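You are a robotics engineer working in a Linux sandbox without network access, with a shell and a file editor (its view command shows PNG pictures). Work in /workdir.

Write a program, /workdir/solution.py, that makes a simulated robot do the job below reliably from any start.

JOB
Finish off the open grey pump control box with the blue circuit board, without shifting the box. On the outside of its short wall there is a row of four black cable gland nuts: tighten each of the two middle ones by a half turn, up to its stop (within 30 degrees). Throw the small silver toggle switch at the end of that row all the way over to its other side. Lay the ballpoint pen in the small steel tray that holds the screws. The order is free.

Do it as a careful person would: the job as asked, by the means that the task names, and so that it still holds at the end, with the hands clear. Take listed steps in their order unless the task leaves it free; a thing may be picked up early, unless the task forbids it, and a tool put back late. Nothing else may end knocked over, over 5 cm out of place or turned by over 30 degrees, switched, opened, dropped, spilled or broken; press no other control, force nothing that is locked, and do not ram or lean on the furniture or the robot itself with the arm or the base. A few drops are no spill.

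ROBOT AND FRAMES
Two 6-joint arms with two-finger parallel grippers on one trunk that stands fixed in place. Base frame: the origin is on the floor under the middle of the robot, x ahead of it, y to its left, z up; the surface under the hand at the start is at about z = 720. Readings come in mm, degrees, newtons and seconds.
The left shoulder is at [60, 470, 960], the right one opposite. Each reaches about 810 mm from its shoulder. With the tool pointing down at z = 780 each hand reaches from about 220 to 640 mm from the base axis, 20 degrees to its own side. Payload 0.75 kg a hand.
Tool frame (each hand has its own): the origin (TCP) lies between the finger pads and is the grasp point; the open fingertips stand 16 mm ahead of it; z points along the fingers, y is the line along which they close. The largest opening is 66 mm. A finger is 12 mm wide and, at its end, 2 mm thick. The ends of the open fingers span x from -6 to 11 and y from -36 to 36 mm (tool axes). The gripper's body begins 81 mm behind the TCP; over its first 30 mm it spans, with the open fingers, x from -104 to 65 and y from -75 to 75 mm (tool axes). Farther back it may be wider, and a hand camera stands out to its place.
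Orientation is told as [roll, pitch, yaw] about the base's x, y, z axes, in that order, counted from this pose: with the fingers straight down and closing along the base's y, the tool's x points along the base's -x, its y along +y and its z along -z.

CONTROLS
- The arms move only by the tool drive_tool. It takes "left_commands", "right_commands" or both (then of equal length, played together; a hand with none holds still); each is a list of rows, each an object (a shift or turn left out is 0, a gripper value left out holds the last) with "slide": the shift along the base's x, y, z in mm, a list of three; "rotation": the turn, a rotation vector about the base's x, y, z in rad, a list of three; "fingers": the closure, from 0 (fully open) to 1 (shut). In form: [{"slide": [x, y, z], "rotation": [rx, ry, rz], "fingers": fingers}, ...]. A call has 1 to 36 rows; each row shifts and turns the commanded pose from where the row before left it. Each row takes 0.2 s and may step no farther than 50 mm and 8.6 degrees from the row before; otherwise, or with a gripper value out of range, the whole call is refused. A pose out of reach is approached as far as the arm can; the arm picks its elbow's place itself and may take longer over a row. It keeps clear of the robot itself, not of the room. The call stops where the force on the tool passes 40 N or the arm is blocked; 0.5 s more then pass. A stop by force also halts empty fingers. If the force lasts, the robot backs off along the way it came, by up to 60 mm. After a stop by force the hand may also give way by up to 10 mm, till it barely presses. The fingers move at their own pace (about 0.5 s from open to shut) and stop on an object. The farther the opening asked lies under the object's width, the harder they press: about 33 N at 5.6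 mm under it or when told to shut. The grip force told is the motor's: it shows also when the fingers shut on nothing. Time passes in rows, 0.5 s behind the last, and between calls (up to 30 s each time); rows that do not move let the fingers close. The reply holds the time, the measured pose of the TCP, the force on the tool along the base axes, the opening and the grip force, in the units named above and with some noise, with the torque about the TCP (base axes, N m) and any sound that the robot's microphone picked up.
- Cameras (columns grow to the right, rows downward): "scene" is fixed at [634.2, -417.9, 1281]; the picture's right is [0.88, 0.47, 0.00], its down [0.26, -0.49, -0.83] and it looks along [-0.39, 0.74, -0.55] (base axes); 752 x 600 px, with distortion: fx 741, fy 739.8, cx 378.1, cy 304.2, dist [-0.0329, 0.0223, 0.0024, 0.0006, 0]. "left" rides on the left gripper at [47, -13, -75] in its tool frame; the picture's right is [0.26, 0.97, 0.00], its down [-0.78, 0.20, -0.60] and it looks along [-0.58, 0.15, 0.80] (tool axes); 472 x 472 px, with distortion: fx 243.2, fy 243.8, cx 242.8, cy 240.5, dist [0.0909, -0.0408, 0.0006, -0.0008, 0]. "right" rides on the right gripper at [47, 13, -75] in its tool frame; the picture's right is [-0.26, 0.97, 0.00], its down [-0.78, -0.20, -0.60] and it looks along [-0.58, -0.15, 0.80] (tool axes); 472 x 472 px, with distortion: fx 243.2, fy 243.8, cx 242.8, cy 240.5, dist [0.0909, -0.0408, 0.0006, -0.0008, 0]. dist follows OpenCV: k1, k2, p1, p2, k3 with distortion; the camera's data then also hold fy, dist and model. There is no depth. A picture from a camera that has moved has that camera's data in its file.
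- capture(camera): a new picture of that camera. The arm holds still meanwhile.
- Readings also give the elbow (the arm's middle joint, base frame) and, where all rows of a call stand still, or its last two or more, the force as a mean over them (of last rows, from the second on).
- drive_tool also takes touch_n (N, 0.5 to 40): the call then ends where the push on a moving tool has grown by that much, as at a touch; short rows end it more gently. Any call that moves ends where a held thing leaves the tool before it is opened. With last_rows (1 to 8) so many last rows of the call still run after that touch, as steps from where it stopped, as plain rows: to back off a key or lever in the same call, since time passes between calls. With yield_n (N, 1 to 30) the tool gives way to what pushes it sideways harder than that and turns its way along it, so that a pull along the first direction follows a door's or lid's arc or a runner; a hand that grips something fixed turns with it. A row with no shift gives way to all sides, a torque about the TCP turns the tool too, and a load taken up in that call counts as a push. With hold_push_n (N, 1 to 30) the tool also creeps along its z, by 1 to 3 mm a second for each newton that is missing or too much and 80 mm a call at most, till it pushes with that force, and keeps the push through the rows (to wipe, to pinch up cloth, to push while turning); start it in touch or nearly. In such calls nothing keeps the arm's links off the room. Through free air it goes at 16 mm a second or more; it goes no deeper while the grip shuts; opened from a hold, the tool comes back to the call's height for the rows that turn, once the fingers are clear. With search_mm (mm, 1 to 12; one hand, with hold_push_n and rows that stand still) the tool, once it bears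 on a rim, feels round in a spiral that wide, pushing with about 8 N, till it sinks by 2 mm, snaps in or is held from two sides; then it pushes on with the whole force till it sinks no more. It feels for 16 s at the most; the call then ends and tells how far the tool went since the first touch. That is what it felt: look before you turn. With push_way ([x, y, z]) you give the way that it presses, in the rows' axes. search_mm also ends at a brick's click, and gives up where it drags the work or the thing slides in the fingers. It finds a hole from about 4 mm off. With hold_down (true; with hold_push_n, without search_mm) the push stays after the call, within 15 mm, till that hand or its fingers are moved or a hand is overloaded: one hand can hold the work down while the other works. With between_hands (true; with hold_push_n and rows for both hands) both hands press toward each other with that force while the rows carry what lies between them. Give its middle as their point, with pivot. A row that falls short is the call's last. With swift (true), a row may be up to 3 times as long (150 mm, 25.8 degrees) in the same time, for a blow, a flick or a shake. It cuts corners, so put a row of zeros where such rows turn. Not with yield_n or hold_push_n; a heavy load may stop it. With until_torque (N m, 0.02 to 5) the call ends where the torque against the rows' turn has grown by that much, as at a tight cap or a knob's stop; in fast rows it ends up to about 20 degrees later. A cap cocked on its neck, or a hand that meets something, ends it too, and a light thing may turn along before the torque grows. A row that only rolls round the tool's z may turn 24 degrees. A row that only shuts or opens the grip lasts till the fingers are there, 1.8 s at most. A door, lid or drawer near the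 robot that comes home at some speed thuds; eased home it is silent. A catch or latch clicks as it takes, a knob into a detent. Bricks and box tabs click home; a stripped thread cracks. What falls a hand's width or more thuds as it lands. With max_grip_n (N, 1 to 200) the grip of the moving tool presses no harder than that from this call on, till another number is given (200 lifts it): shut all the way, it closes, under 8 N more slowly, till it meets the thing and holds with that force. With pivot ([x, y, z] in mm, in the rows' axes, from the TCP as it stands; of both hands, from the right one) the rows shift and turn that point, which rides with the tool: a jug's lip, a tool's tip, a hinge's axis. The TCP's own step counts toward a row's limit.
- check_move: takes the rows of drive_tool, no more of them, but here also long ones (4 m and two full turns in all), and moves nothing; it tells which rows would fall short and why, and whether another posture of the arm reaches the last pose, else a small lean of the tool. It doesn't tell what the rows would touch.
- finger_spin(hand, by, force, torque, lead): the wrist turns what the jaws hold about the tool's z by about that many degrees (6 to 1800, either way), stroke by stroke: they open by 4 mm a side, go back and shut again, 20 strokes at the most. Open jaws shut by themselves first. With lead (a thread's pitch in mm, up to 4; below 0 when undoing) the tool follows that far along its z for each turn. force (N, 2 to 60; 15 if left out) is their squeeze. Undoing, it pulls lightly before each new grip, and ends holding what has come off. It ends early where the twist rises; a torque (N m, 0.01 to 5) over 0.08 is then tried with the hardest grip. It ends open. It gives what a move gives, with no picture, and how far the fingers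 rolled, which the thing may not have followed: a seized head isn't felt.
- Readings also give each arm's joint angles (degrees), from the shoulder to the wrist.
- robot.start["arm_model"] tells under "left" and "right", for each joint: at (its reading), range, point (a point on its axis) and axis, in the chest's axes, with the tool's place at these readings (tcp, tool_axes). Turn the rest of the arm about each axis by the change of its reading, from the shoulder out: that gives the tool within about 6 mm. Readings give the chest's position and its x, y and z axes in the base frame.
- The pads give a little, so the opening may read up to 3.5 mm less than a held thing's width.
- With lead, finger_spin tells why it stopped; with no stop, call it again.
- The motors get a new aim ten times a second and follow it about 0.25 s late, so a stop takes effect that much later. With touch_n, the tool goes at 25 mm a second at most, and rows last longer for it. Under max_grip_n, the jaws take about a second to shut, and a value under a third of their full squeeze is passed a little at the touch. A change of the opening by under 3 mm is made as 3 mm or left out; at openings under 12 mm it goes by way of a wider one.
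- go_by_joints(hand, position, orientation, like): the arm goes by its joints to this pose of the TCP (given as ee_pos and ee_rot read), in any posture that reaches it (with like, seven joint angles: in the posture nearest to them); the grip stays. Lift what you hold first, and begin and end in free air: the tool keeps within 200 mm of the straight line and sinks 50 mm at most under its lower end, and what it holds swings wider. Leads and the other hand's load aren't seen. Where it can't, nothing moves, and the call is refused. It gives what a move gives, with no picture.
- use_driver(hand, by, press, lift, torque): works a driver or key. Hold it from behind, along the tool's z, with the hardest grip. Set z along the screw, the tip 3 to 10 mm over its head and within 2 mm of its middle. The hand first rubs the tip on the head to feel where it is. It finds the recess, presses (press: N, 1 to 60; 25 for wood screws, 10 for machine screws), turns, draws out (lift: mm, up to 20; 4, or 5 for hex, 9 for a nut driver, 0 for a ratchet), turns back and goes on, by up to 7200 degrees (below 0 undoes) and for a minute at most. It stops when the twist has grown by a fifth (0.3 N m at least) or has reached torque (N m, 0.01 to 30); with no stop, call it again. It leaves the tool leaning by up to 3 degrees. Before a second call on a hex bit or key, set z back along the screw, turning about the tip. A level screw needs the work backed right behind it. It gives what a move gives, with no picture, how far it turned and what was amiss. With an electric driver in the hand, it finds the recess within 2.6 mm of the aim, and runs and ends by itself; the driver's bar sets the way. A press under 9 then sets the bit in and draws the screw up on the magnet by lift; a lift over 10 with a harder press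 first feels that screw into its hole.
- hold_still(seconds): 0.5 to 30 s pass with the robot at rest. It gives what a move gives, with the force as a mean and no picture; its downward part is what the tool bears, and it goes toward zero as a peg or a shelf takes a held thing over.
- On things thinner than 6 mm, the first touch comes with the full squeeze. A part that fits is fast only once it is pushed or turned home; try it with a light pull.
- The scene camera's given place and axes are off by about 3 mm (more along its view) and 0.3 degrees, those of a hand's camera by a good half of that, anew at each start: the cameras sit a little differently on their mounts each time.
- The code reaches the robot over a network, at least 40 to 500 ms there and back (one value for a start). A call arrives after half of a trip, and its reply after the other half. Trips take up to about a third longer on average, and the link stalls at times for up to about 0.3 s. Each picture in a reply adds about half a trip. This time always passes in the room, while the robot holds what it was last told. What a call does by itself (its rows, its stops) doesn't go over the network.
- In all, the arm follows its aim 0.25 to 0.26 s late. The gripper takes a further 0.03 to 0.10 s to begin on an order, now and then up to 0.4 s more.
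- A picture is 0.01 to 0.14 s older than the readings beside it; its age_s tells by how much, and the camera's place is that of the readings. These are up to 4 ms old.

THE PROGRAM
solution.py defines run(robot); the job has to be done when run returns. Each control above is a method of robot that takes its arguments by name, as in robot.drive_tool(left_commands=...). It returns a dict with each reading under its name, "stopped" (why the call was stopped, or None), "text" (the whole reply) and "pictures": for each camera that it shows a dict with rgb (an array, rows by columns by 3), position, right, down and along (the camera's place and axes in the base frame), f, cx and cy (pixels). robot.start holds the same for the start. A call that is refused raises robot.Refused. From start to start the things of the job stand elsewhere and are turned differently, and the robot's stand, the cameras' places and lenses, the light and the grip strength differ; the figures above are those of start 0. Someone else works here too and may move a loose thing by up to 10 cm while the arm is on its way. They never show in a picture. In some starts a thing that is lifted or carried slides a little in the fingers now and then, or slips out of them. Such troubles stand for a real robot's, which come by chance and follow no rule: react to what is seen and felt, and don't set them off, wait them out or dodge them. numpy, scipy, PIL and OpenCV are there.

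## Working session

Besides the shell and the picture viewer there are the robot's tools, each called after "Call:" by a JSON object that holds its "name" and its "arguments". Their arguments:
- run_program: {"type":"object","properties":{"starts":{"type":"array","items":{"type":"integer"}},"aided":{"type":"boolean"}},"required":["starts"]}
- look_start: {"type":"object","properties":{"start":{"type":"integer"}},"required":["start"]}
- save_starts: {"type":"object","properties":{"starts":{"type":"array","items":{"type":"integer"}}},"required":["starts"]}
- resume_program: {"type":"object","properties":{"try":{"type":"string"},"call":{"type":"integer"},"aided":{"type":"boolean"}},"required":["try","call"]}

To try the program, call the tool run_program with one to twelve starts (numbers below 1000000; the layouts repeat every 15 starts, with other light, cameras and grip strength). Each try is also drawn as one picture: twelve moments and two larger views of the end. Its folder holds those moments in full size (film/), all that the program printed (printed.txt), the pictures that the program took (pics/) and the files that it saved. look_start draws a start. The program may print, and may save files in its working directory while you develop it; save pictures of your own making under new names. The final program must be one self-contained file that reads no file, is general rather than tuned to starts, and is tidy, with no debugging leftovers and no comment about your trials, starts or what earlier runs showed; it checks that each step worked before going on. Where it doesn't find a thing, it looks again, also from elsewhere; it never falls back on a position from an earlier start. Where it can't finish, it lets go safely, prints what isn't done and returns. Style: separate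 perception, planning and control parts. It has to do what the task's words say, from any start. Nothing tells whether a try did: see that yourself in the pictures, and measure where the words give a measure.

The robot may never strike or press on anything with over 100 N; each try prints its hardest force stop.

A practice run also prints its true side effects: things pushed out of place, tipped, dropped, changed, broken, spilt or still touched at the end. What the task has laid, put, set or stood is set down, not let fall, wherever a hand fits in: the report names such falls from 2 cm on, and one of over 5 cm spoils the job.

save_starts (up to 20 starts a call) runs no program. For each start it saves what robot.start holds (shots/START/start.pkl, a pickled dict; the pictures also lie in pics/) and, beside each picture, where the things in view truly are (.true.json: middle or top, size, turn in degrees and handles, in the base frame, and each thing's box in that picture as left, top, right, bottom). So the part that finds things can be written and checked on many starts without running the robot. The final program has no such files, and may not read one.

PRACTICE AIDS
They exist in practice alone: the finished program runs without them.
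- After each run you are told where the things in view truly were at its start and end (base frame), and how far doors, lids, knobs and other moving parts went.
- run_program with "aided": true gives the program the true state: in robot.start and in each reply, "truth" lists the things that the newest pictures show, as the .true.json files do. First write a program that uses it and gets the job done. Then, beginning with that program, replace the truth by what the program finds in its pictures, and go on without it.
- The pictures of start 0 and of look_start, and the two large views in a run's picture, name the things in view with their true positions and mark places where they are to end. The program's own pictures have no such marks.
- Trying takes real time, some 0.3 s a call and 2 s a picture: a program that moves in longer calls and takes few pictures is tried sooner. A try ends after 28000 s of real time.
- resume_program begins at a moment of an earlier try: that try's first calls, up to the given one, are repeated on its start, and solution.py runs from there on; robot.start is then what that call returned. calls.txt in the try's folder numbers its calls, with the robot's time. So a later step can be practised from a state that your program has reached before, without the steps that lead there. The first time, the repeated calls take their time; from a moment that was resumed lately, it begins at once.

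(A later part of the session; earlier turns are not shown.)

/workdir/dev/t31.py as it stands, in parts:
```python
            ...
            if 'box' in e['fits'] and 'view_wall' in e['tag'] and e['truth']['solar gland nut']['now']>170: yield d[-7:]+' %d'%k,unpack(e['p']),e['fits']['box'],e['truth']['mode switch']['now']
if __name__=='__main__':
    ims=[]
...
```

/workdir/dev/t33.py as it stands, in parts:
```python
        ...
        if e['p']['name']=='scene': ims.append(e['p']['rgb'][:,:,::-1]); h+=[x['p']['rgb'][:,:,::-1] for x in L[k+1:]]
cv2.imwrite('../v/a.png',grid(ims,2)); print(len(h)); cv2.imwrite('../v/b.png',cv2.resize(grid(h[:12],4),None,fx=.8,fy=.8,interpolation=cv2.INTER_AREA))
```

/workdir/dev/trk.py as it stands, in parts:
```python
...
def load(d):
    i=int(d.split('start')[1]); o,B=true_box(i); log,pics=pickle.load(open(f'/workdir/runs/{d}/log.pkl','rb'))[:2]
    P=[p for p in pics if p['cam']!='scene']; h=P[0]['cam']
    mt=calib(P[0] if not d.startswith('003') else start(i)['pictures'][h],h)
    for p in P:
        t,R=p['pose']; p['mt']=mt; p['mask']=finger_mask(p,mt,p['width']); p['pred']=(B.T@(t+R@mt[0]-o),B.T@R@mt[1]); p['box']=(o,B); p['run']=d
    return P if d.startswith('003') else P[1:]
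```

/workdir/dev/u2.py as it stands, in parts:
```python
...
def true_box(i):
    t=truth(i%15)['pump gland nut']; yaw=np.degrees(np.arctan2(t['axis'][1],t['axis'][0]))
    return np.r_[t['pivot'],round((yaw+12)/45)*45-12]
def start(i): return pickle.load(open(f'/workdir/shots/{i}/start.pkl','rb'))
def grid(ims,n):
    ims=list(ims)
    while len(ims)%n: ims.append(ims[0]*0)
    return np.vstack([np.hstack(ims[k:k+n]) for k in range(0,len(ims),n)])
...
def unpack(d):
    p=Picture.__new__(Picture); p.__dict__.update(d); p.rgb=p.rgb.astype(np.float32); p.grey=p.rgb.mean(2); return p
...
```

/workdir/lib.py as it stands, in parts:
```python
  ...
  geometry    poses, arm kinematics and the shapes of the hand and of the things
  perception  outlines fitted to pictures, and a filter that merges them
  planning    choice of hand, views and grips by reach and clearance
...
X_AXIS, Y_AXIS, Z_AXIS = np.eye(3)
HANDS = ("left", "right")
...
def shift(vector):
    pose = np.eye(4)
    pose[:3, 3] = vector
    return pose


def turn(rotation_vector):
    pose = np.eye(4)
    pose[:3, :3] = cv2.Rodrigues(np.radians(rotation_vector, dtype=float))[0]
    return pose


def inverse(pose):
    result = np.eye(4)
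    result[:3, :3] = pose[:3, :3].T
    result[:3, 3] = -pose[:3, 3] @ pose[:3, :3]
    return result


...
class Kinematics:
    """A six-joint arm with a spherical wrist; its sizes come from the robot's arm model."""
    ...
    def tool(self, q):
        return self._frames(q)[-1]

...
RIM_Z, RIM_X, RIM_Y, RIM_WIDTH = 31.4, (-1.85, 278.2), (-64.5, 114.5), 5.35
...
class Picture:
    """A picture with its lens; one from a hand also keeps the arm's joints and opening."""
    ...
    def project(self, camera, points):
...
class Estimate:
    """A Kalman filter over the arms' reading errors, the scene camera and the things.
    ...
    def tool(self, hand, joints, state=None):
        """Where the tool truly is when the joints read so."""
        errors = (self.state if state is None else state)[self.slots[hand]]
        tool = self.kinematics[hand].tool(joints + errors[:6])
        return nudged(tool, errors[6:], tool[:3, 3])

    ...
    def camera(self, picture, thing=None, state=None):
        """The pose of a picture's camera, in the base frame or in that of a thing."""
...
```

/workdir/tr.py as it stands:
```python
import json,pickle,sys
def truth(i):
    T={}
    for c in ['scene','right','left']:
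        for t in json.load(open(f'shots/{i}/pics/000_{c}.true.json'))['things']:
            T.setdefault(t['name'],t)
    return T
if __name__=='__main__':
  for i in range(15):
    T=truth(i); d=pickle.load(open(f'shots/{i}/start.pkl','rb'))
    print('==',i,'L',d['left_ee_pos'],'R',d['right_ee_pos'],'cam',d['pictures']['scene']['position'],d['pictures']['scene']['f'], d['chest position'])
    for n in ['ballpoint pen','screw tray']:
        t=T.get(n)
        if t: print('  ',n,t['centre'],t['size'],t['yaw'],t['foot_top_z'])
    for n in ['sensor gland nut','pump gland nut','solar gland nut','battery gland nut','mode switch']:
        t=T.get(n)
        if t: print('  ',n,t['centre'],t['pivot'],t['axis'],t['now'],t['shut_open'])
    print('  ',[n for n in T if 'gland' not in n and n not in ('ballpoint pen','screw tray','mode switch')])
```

View /workdir/v/a.png

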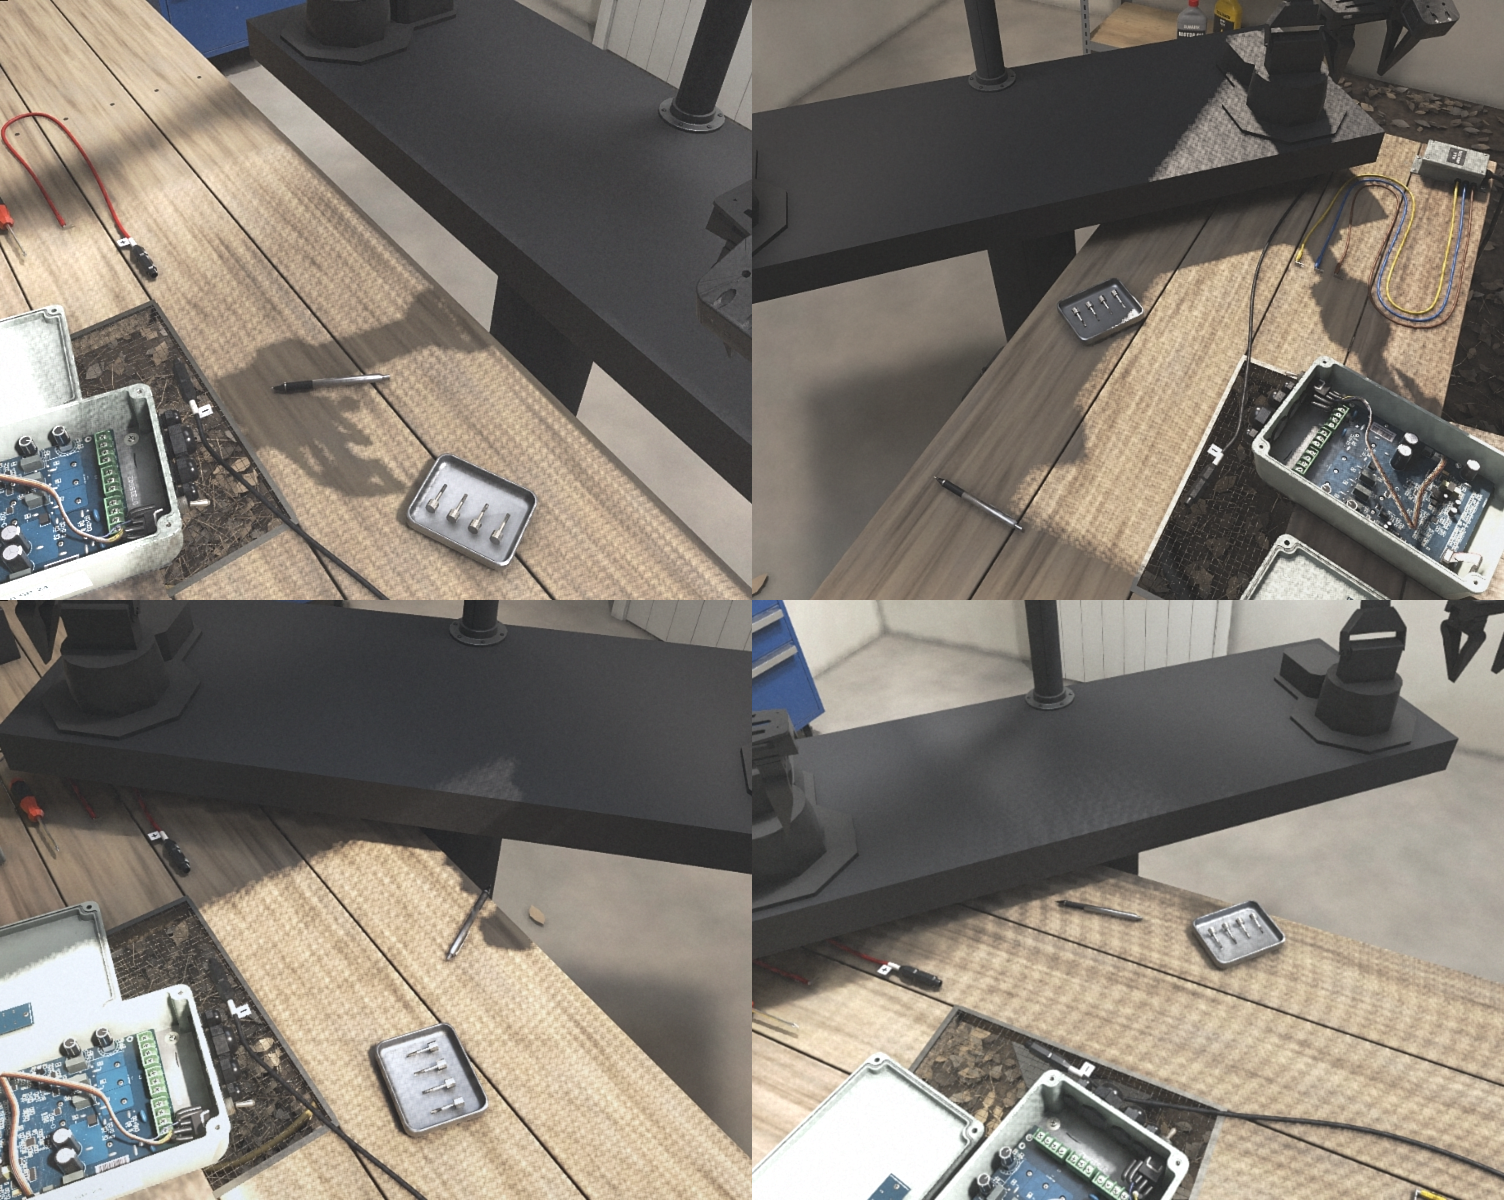

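View /workdir/v/b.png

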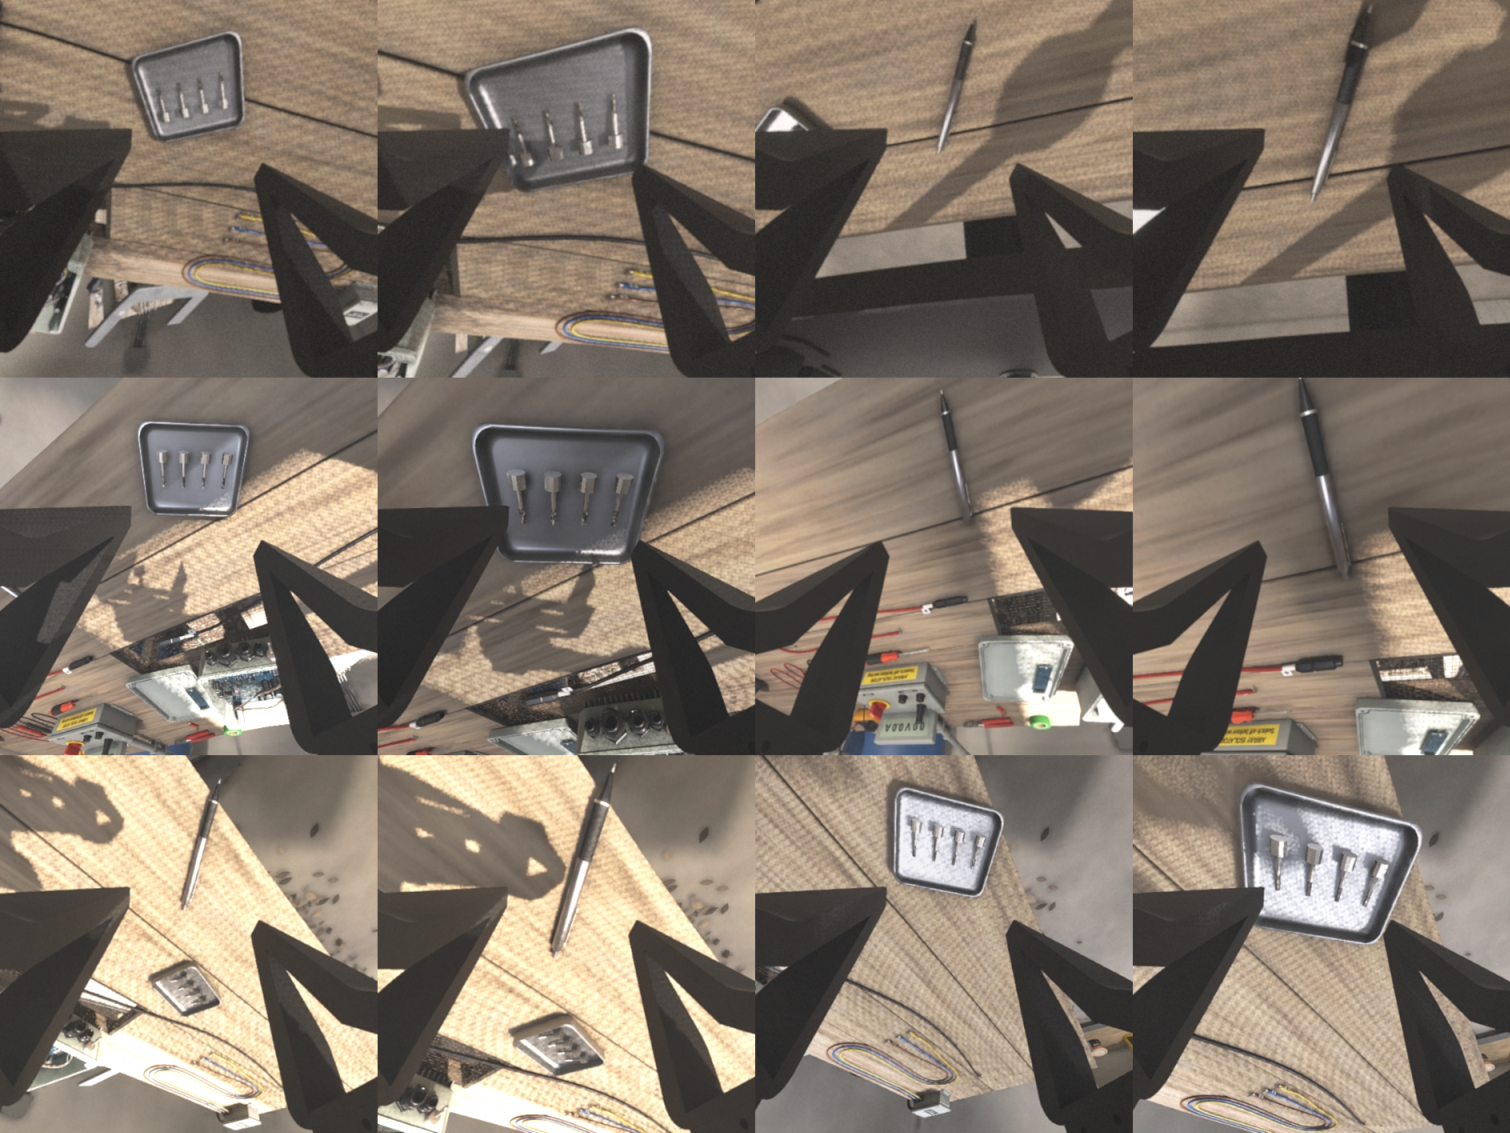

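Call:
{"name": "save_starts", "arguments": {"starts": [15,16,17,18,19,20,21,22,23,24,25,26,27,28,29,30,31,32,33,34]}}

```text
shots/15: start.pkl, pics/000_scene.true.json, pics/000_right.true.json, pics/000_left.true.json
shots/16: start.pkl, pics/000_scene.true.json, pics/000_right.true.json, pics/000_left.true.json
shots/17: start.pkl, pics/000_scene.true.json, pics/000_right.true.json, pics/000_left.true.json
shots/18: start.pkl, pics/000_scene.true.json, pics/000_right.true.json, pics/000_left.true.json
shots/19: start.pkl, pics/000_scene.true.json, pics/000_right.true.json, pics/000_left.true.json
shots/20: start.pkl, pics/000_scene.true.json, pics/000_right.true.json, pics/000_left.true.json
shots/21: start.pkl, pics/000_scene.true.json, pics/000_right.true.json, pics/000_left.true.json
shots/22: start.pkl, pics/000_scene.true.json, pics/000_right.true.json, pics/000_left.true.json
shots/23: start.pkl, pics/000_scene.true.json, pics/000_right.true.json, pics/000_left.true.json
shots/24: start.pkl, pics/000_scene.true.json, pics/000_right.true.json, pics/000_left.true.json
shots/25: start.pkl, pics/000_scene.true.json, pics/000_right.true.json, pics/000_left.true.json
shots/26: start.pkl, pics/000_scene.true.json, pics/000_right.true.json, pics/000_left.true.json
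shots/27: start.pkl, pics/000_scene.true.json, pics/000_right.true.json, pics/000_left.true.json
shots/28: start.pkl, pics/000_scene.true.json, pics/000_right.true.json, pics/000_left.true.json
shots/29: start.pkl, pics/000_scene.true.json, pics/000_right.true.json, pics/000_left.true.json
shots/30: start.pkl, pics/000_scene.true.json, pics/000_right.true.json, pics/000_left.true.json
shots/31: start.pkl, pics/000_scene.true.json, pics/000_right.true.json, pics/000_left.true.json
shots/32: start.pkl, pics/000_scene.true.json, pics/000_right.true.json, pics/000_left.true.json
shots/33: start.pkl, pics/000_scene.true.json, pics/000_right.true.json, pics/000_left.true.json
shots/34: start.pkl, pics/000_scene.true.json, pics/000_right.true.json, pics/000_left.true.json
```

Call:
{"name": "save_starts", "arguments": {"starts": [35,36,37,38,39,40,41,42,43,44,45,46,47,48,49,50,51,52,53,54]}}

```text
shots/35: start.pkl, pics/000_scene.true.json, pics/000_right.true.json, pics/000_left.true.json
shots/36: start.pkl, pics/000_scene.true.json, pics/000_right.true.json, pics/000_left.true.json
shots/37: start.pkl, pics/000_scene.true.json, pics/000_right.true.json, pics/000_left.true.json
shots/38: start.pkl, pics/000_scene.true.json, pics/000_right.true.json, pics/000_left.true.json
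shots/39: start.pkl, pics/000_scene.true.json, pics/000_right.true.json, pics/000_left.true.json
shots/40: start.pkl, pics/000_scene.true.json, pics/000_right.true.json, pics/000_left.true.json
shots/41: start.pkl, pics/000_scene.true.json, pics/000_right.true.json, pics/000_left.true.json
shots/42: start.pkl, pics/000_scene.true.json, pics/000_right.true.json, pics/000_left.true.json
shots/43: start.pkl, pics/000_scene.true.json, pics/000_right.true.json, pics/000_left.true.json
shots/44: start.pkl, pics/000_scene.true.json, pics/000_right.true.json, pics/000_left.true.json
shots/45: start.pkl, pics/000_scene.true.json, pics/000_right.true.json, pics/000_left.true.json
shots/46: start.pkl, pics/000_scene.true.json, pics/000_right.true.json, pics/000_left.true.json
shots/47: start.pkl, pics/000_scene.true.json, pics/000_right.true.json, pics/000_left.true.json
shots/48: start.pkl, pics/000_scene.true.json, pics/000_right.true.json, pics/000_left.true.json
shots/49: start.pkl, pics/000_scene.true.json, pics/000_right.true.json, pics/000_left.true.json
shots/50: start.pkl, pics/000_scene.true.json, pics/000_right.true.json, pics/000_left.true.json
shots/51: start.pkl, pics/000_scene.true.json, pics/000_right.true.json, pics/000_left.true.json
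shots/52: start.pkl, pics/000_scene.true.json, pics/000_right.true.json, pics/000_left.true.json
shots/53: start.pkl, pics/000_scene.true.json, pics/000_right.true.json, pics/000_left.true.json
shots/54: start.pkl, pics/000_scene.true.json, pics/000_right.true.json, pics/000_left.true.json
```

Call:
{"name": "save_starts", "arguments": {"starts": [55,56,57,58,59,60,61,62,63,64,65,66,67,68,69,70,71,72,73,74]}}

```text
shots/55: start.pkl, pics/000_scene.true.json, pics/000_right.true.json, pics/000_left.true.json
shots/56: start.pkl, pics/000_scene.true.json, pics/000_right.true.json, pics/000_left.true.json
shots/57: start.pkl, pics/000_scene.true.json, pics/000_right.true.json, pics/000_left.true.json
shots/58: start.pkl, pics/000_scene.true.json, pics/000_right.true.json, pics/000_left.true.json
shots/59: start.pkl, pics/000_scene.true.json, pics/000_right.true.json, pics/000_left.true.json
shots/60: start.pkl, pics/000_scene.true.json, pics/000_right.true.json, pics/000_left.true.json
shots/61: start.pkl, pics/000_scene.true.json, pics/000_right.true.json, pics/000_left.true.json
shots/62: start.pkl, pics/000_scene.true.json, pics/000_right.true.json, pics/000_left.true.json
shots/63: start.pkl, pics/000_scene.true.json, pics/000_right.true.json, pics/000_left.true.json
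shots/64: start.pkl, pics/000_scene.true.json, pics/000_right.true.json, pics/000_left.true.json
shots/65: start.pkl, pics/000_scene.true.json, pics/000_right.true.json, pics/000_left.true.json
shots/66: start.pkl, pics/000_scene.true.json, pics/000_right.true.json, pics/000_left.true.json
shots/67: start.pkl, pics/000_scene.true.json, pics/000_right.true.json, pics/000_left.true.json
shots/68: start.pkl, pics/000_scene.true.json, pics/000_right.true.json, pics/000_left.true.json
shots/69: start.pkl, pics/000_scene.true.json, pics/000_right.true.json, pics/000_left.true.json
shots/70: start.pkl, pics/000_scene.true.json, pics/000_right.true.json, pics/000_left.true.json
shots/71: start.pkl, pics/000_scene.true.json, pics/000_right.true.json, pics/000_left.true.json
shots/72: start.pkl, pics/000_scene.true.json, pics/000_right.true.json, pics/000_left.true.json
shots/73: start.pkl, pics/000_scene.true.json, pics/000_right.true.json, pics/000_left.true.json
shots/74: start.pkl, pics/000_scene.true.json, pics/000_right.true.json, pics/000_left.true.json
```

```bash
cd /workdir/dev && cat > t34.py <<'E'
from u2 import *
def scene(i): return Picture('scene',start(i)['pictures']['scene'])
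def rect(p,cam,xs,ys,z):
    X,Y=np.meshgrid(xs,ys); U=p.project(cam,np.stack([X,Y,0*X+z],-1)).astype(np.float32)
    return cv2.remap(p.rgb,U[...,0],U[...,1],cv2.INTER_LINEAR)
def P(v): return shift(v[:3])@turn(Z_AXIS*v[3])
if __name__=='__main__':
    ims=[]
    for i in range(15,63):
        p=scene(i); cam=inverse(P(true_box(i)))@p.told_pose
        im=rect(p,cam,np.arange(-50,300,2.),np.arange(150,-110,-2.),0)[:,:,::-1].astype(np.uint8).copy(); cv2.putText(im,str(i),(150,12),0,.4,(0,255,255)); ims.append(im)
    cv2.imwrite('../v/a.png',grid(ims,8))
E
python3 t34.py
```

```text
Traceback (most recent call last):
  File "/workdir/dev/t34.py", line 10, in <module>
    p=scene(i); cam=inverse(P(true_box(i)))@p.told_pose
                              ~~~~~~~~^^^
  File "/workdir/dev/u2.py", line 6, in true_box
    t=truth(i%15)['pump gland nut']; yaw=np.degrees(np.arctan2(t['axis'][1],t['axis'][0]))
      ~~~~~^^^^^^
  File "/workdir/tr.py", line 5, in truth
    for t in json.load(open(f'shots/{i}/pics/000_{c}.true.json'))['things']:
                       ~~~~^^^^^^^^^^^^^^^^^^^^^^^^^^^^^^^^^^^^^
FileNotFoundError: [Errno 2] No such file or directory: 'shots/0/pics/000_scene.true.json'
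```

View /workdir/v/a.png

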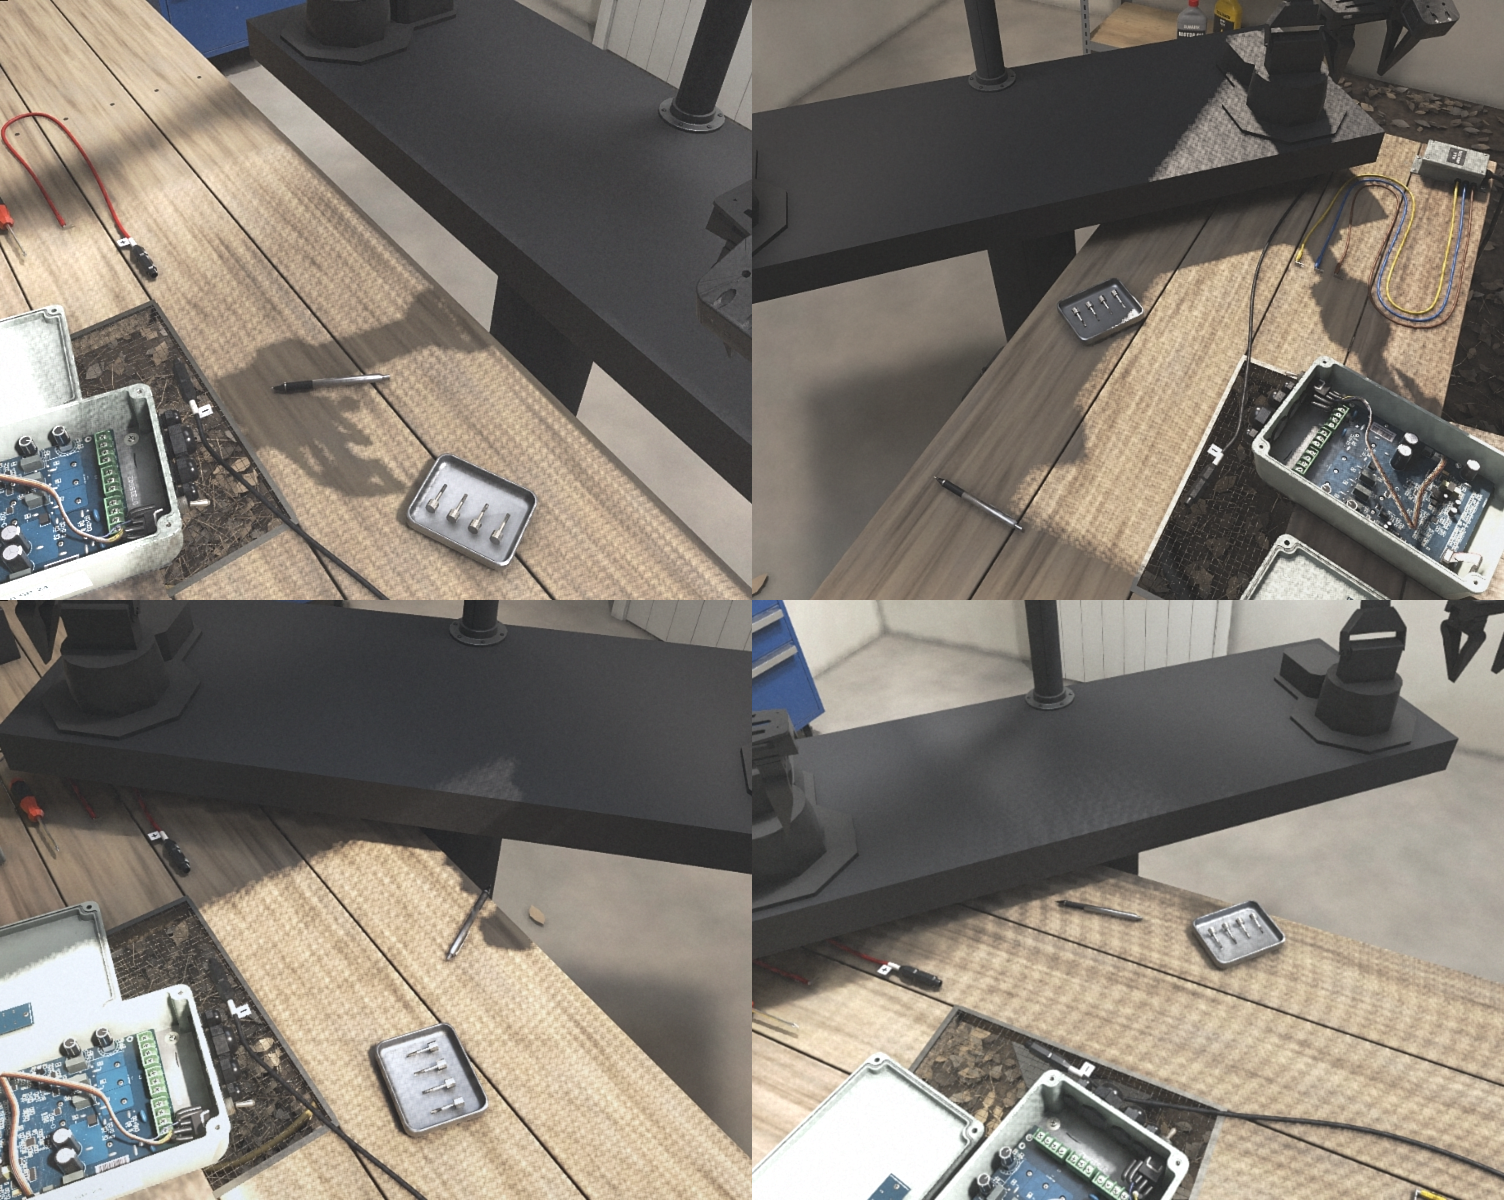

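```bash
cd /workdir && sed -i "s#f'shots/#f'/workdir/shots/#" tr.py && cd dev && rm ../v/a.png && python3 t34.py
```

```text
(no output)
```

View /workdir/v/a.png

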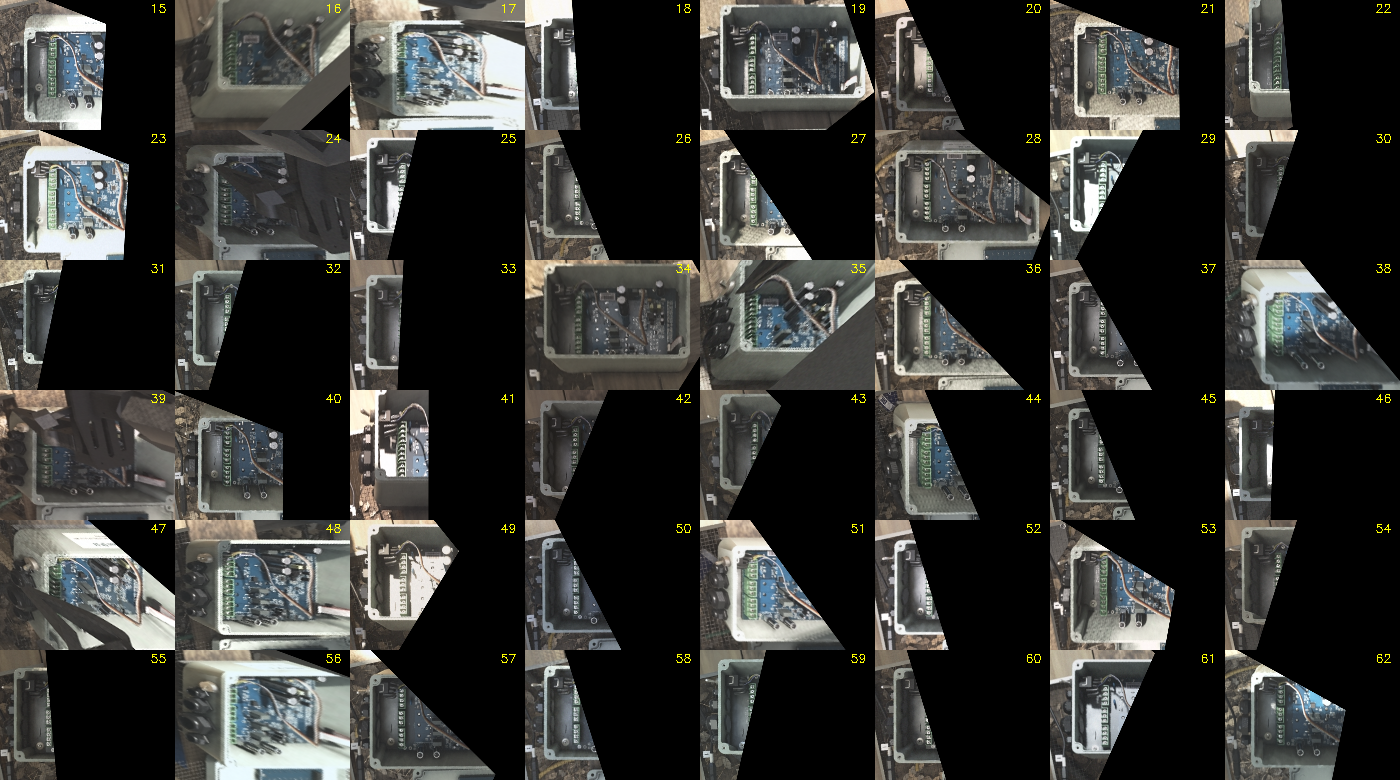

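```bash
cd /workdir/dev && cat > t35.py <<'E'
from t34 import *
def warm(im): return np.log((im[...,0]+12)/(im[...,2]+12))
# box rim: align each rectified picture to the first by ECC
xs,ys=np.arange(-20,80,.25),np.arange(135,-85,-.25); acc=[]
for i in (26,30,36,37,40,42,45,50,57,58,60,21,28):
    p=scene(i); cam=inverse(P(true_box(i)))@p.told_pose
    g=np.log(rect(p,cam,xs,ys,RIM_Z).mean(2)+10); g-=cv2.GaussianBlur(g,(0,0),20)
    if acc:
        r=cv2.matchTemplate(g,acc[0][40:-40,40:160],cv2.TM_CCOEFF_NORMED); d=np.array(cv2.minMaxLoc(r)[3])-40; D.append(d); g=np.roll(g,-d[::-1],(0,1))
    else: D=[np.zeros(2)]
    acc.append(g)
m=np.roll(np.mean(acc,0),np.mean(D,0)[::-1].round().astype(int),(0,1)); A=cv2.cvtColor(np.clip(128+m*250,0,255).astype(np.uint8),cv2.COLOR_GRAY2BGR)
for x in range(-10,80,10):
    for y in range(-80,131,10): cv2.circle(A,(int((x+20)*4),int((135-y)*4)),1,(0,0,255) if x and y else (0,255,0),-1)
ims=[]
for d in sorted(glob.glob('../runs/012*'))[:3]:
    L,S=pickle.load(open(d+'/log.pkl','rb')); E=Estimate({h:Kinematics(S,h) for h in HANDS})
    for e,n in ((L[-3],0),(L[-1],1)):
        p=unpack(e['p']); E.state=e['state']; E.mounts=e['mounts']; tl=E.tool(p.name,p.joints)[:3,3]
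        t=min((e['truth'][n] for n in ('screw tray','ballpoint pen')),key=lambda t:np.linalg.norm(tl-t['centre']))
        cam=inverse(P(np.r_[t['centre'],t['yaw']]))@E.camera(p)
        im=rect(p,cam,np.arange(-90,90,.6),np.arange(88,-88,-.6)[:293],8 if 'tray' in t['name'] else 0)
        ims+=[im[:,:,::-1].astype(np.uint8),cv2.cvtColor(np.clip(90+warm(im)*330,0,255).astype(np.uint8),cv2.COLOR_GRAY2BGR)]
G=grid(ims,4); cv2.imwrite('../v/a.png',np.hstack([A[:879],G]))
E
python3 t35.py
```

```text
Traceback (most recent call last):
  File "/workdir/dev/t35.py", line 19, in <module>
    p=unpack(e['p']); E.state=e['state']; E.mounts=e['mounts']; tl=E.tool(p.name,p.joints)[:3,3]
                                                                   ~~~~~~^^^^^^^^^^^^^^^^^
  File "/workdir/lib.py", line 548, in tool
    tool = self.kinematics[hand].tool(joints + errors[:6])
           ~~~~~~~~~~~~~~~^^^^^^
KeyError: 'scene'
```

View /workdir/v/a.png

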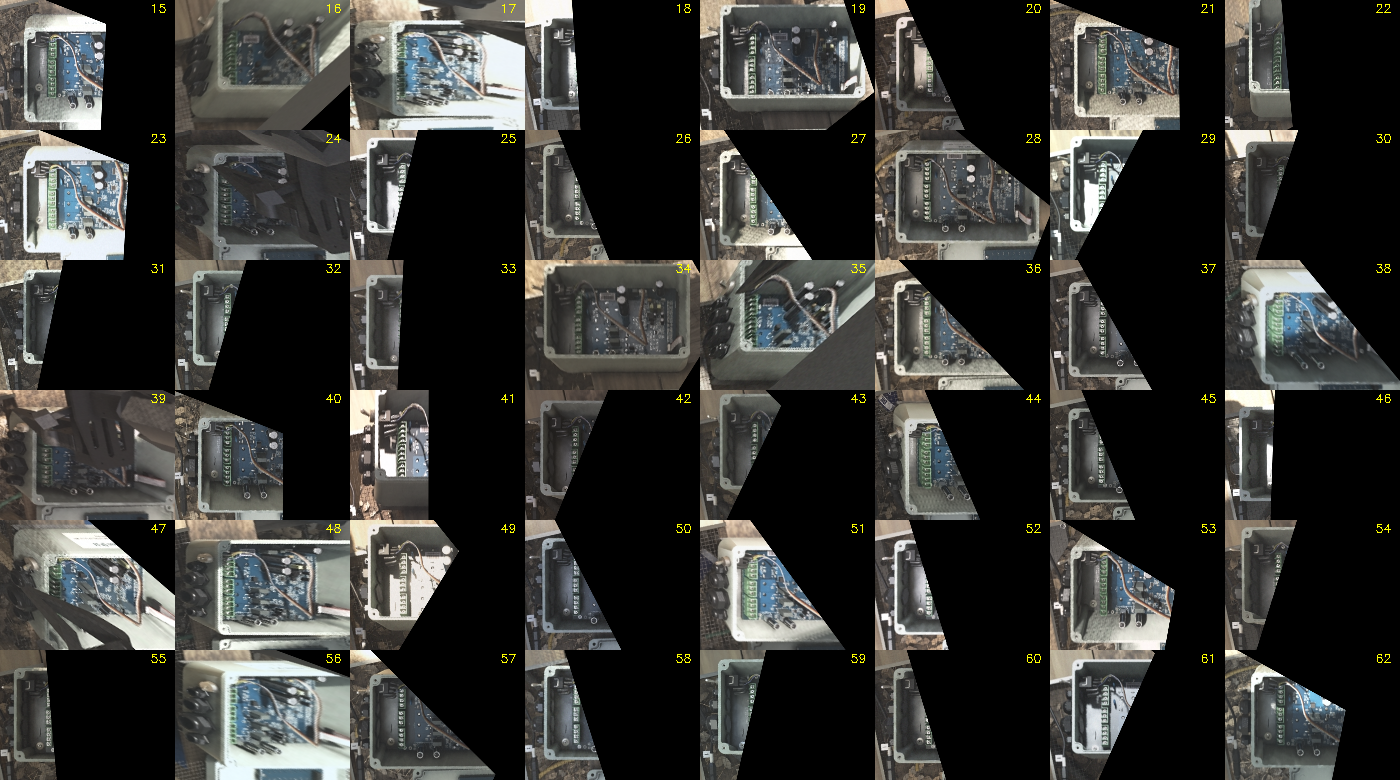

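```bash
cd /workdir/dev && python3 - <<'E'
s=open('t35.py').read()
s=s.replace("sorted(glob.glob('../runs/012*'))[:3]","('../runs/012_start15','../runs/012_start19','../runs/009_start5')")
open('t35.py','w').write(s)
E
python3 t35.py && echo ok
```

```text
ok
```

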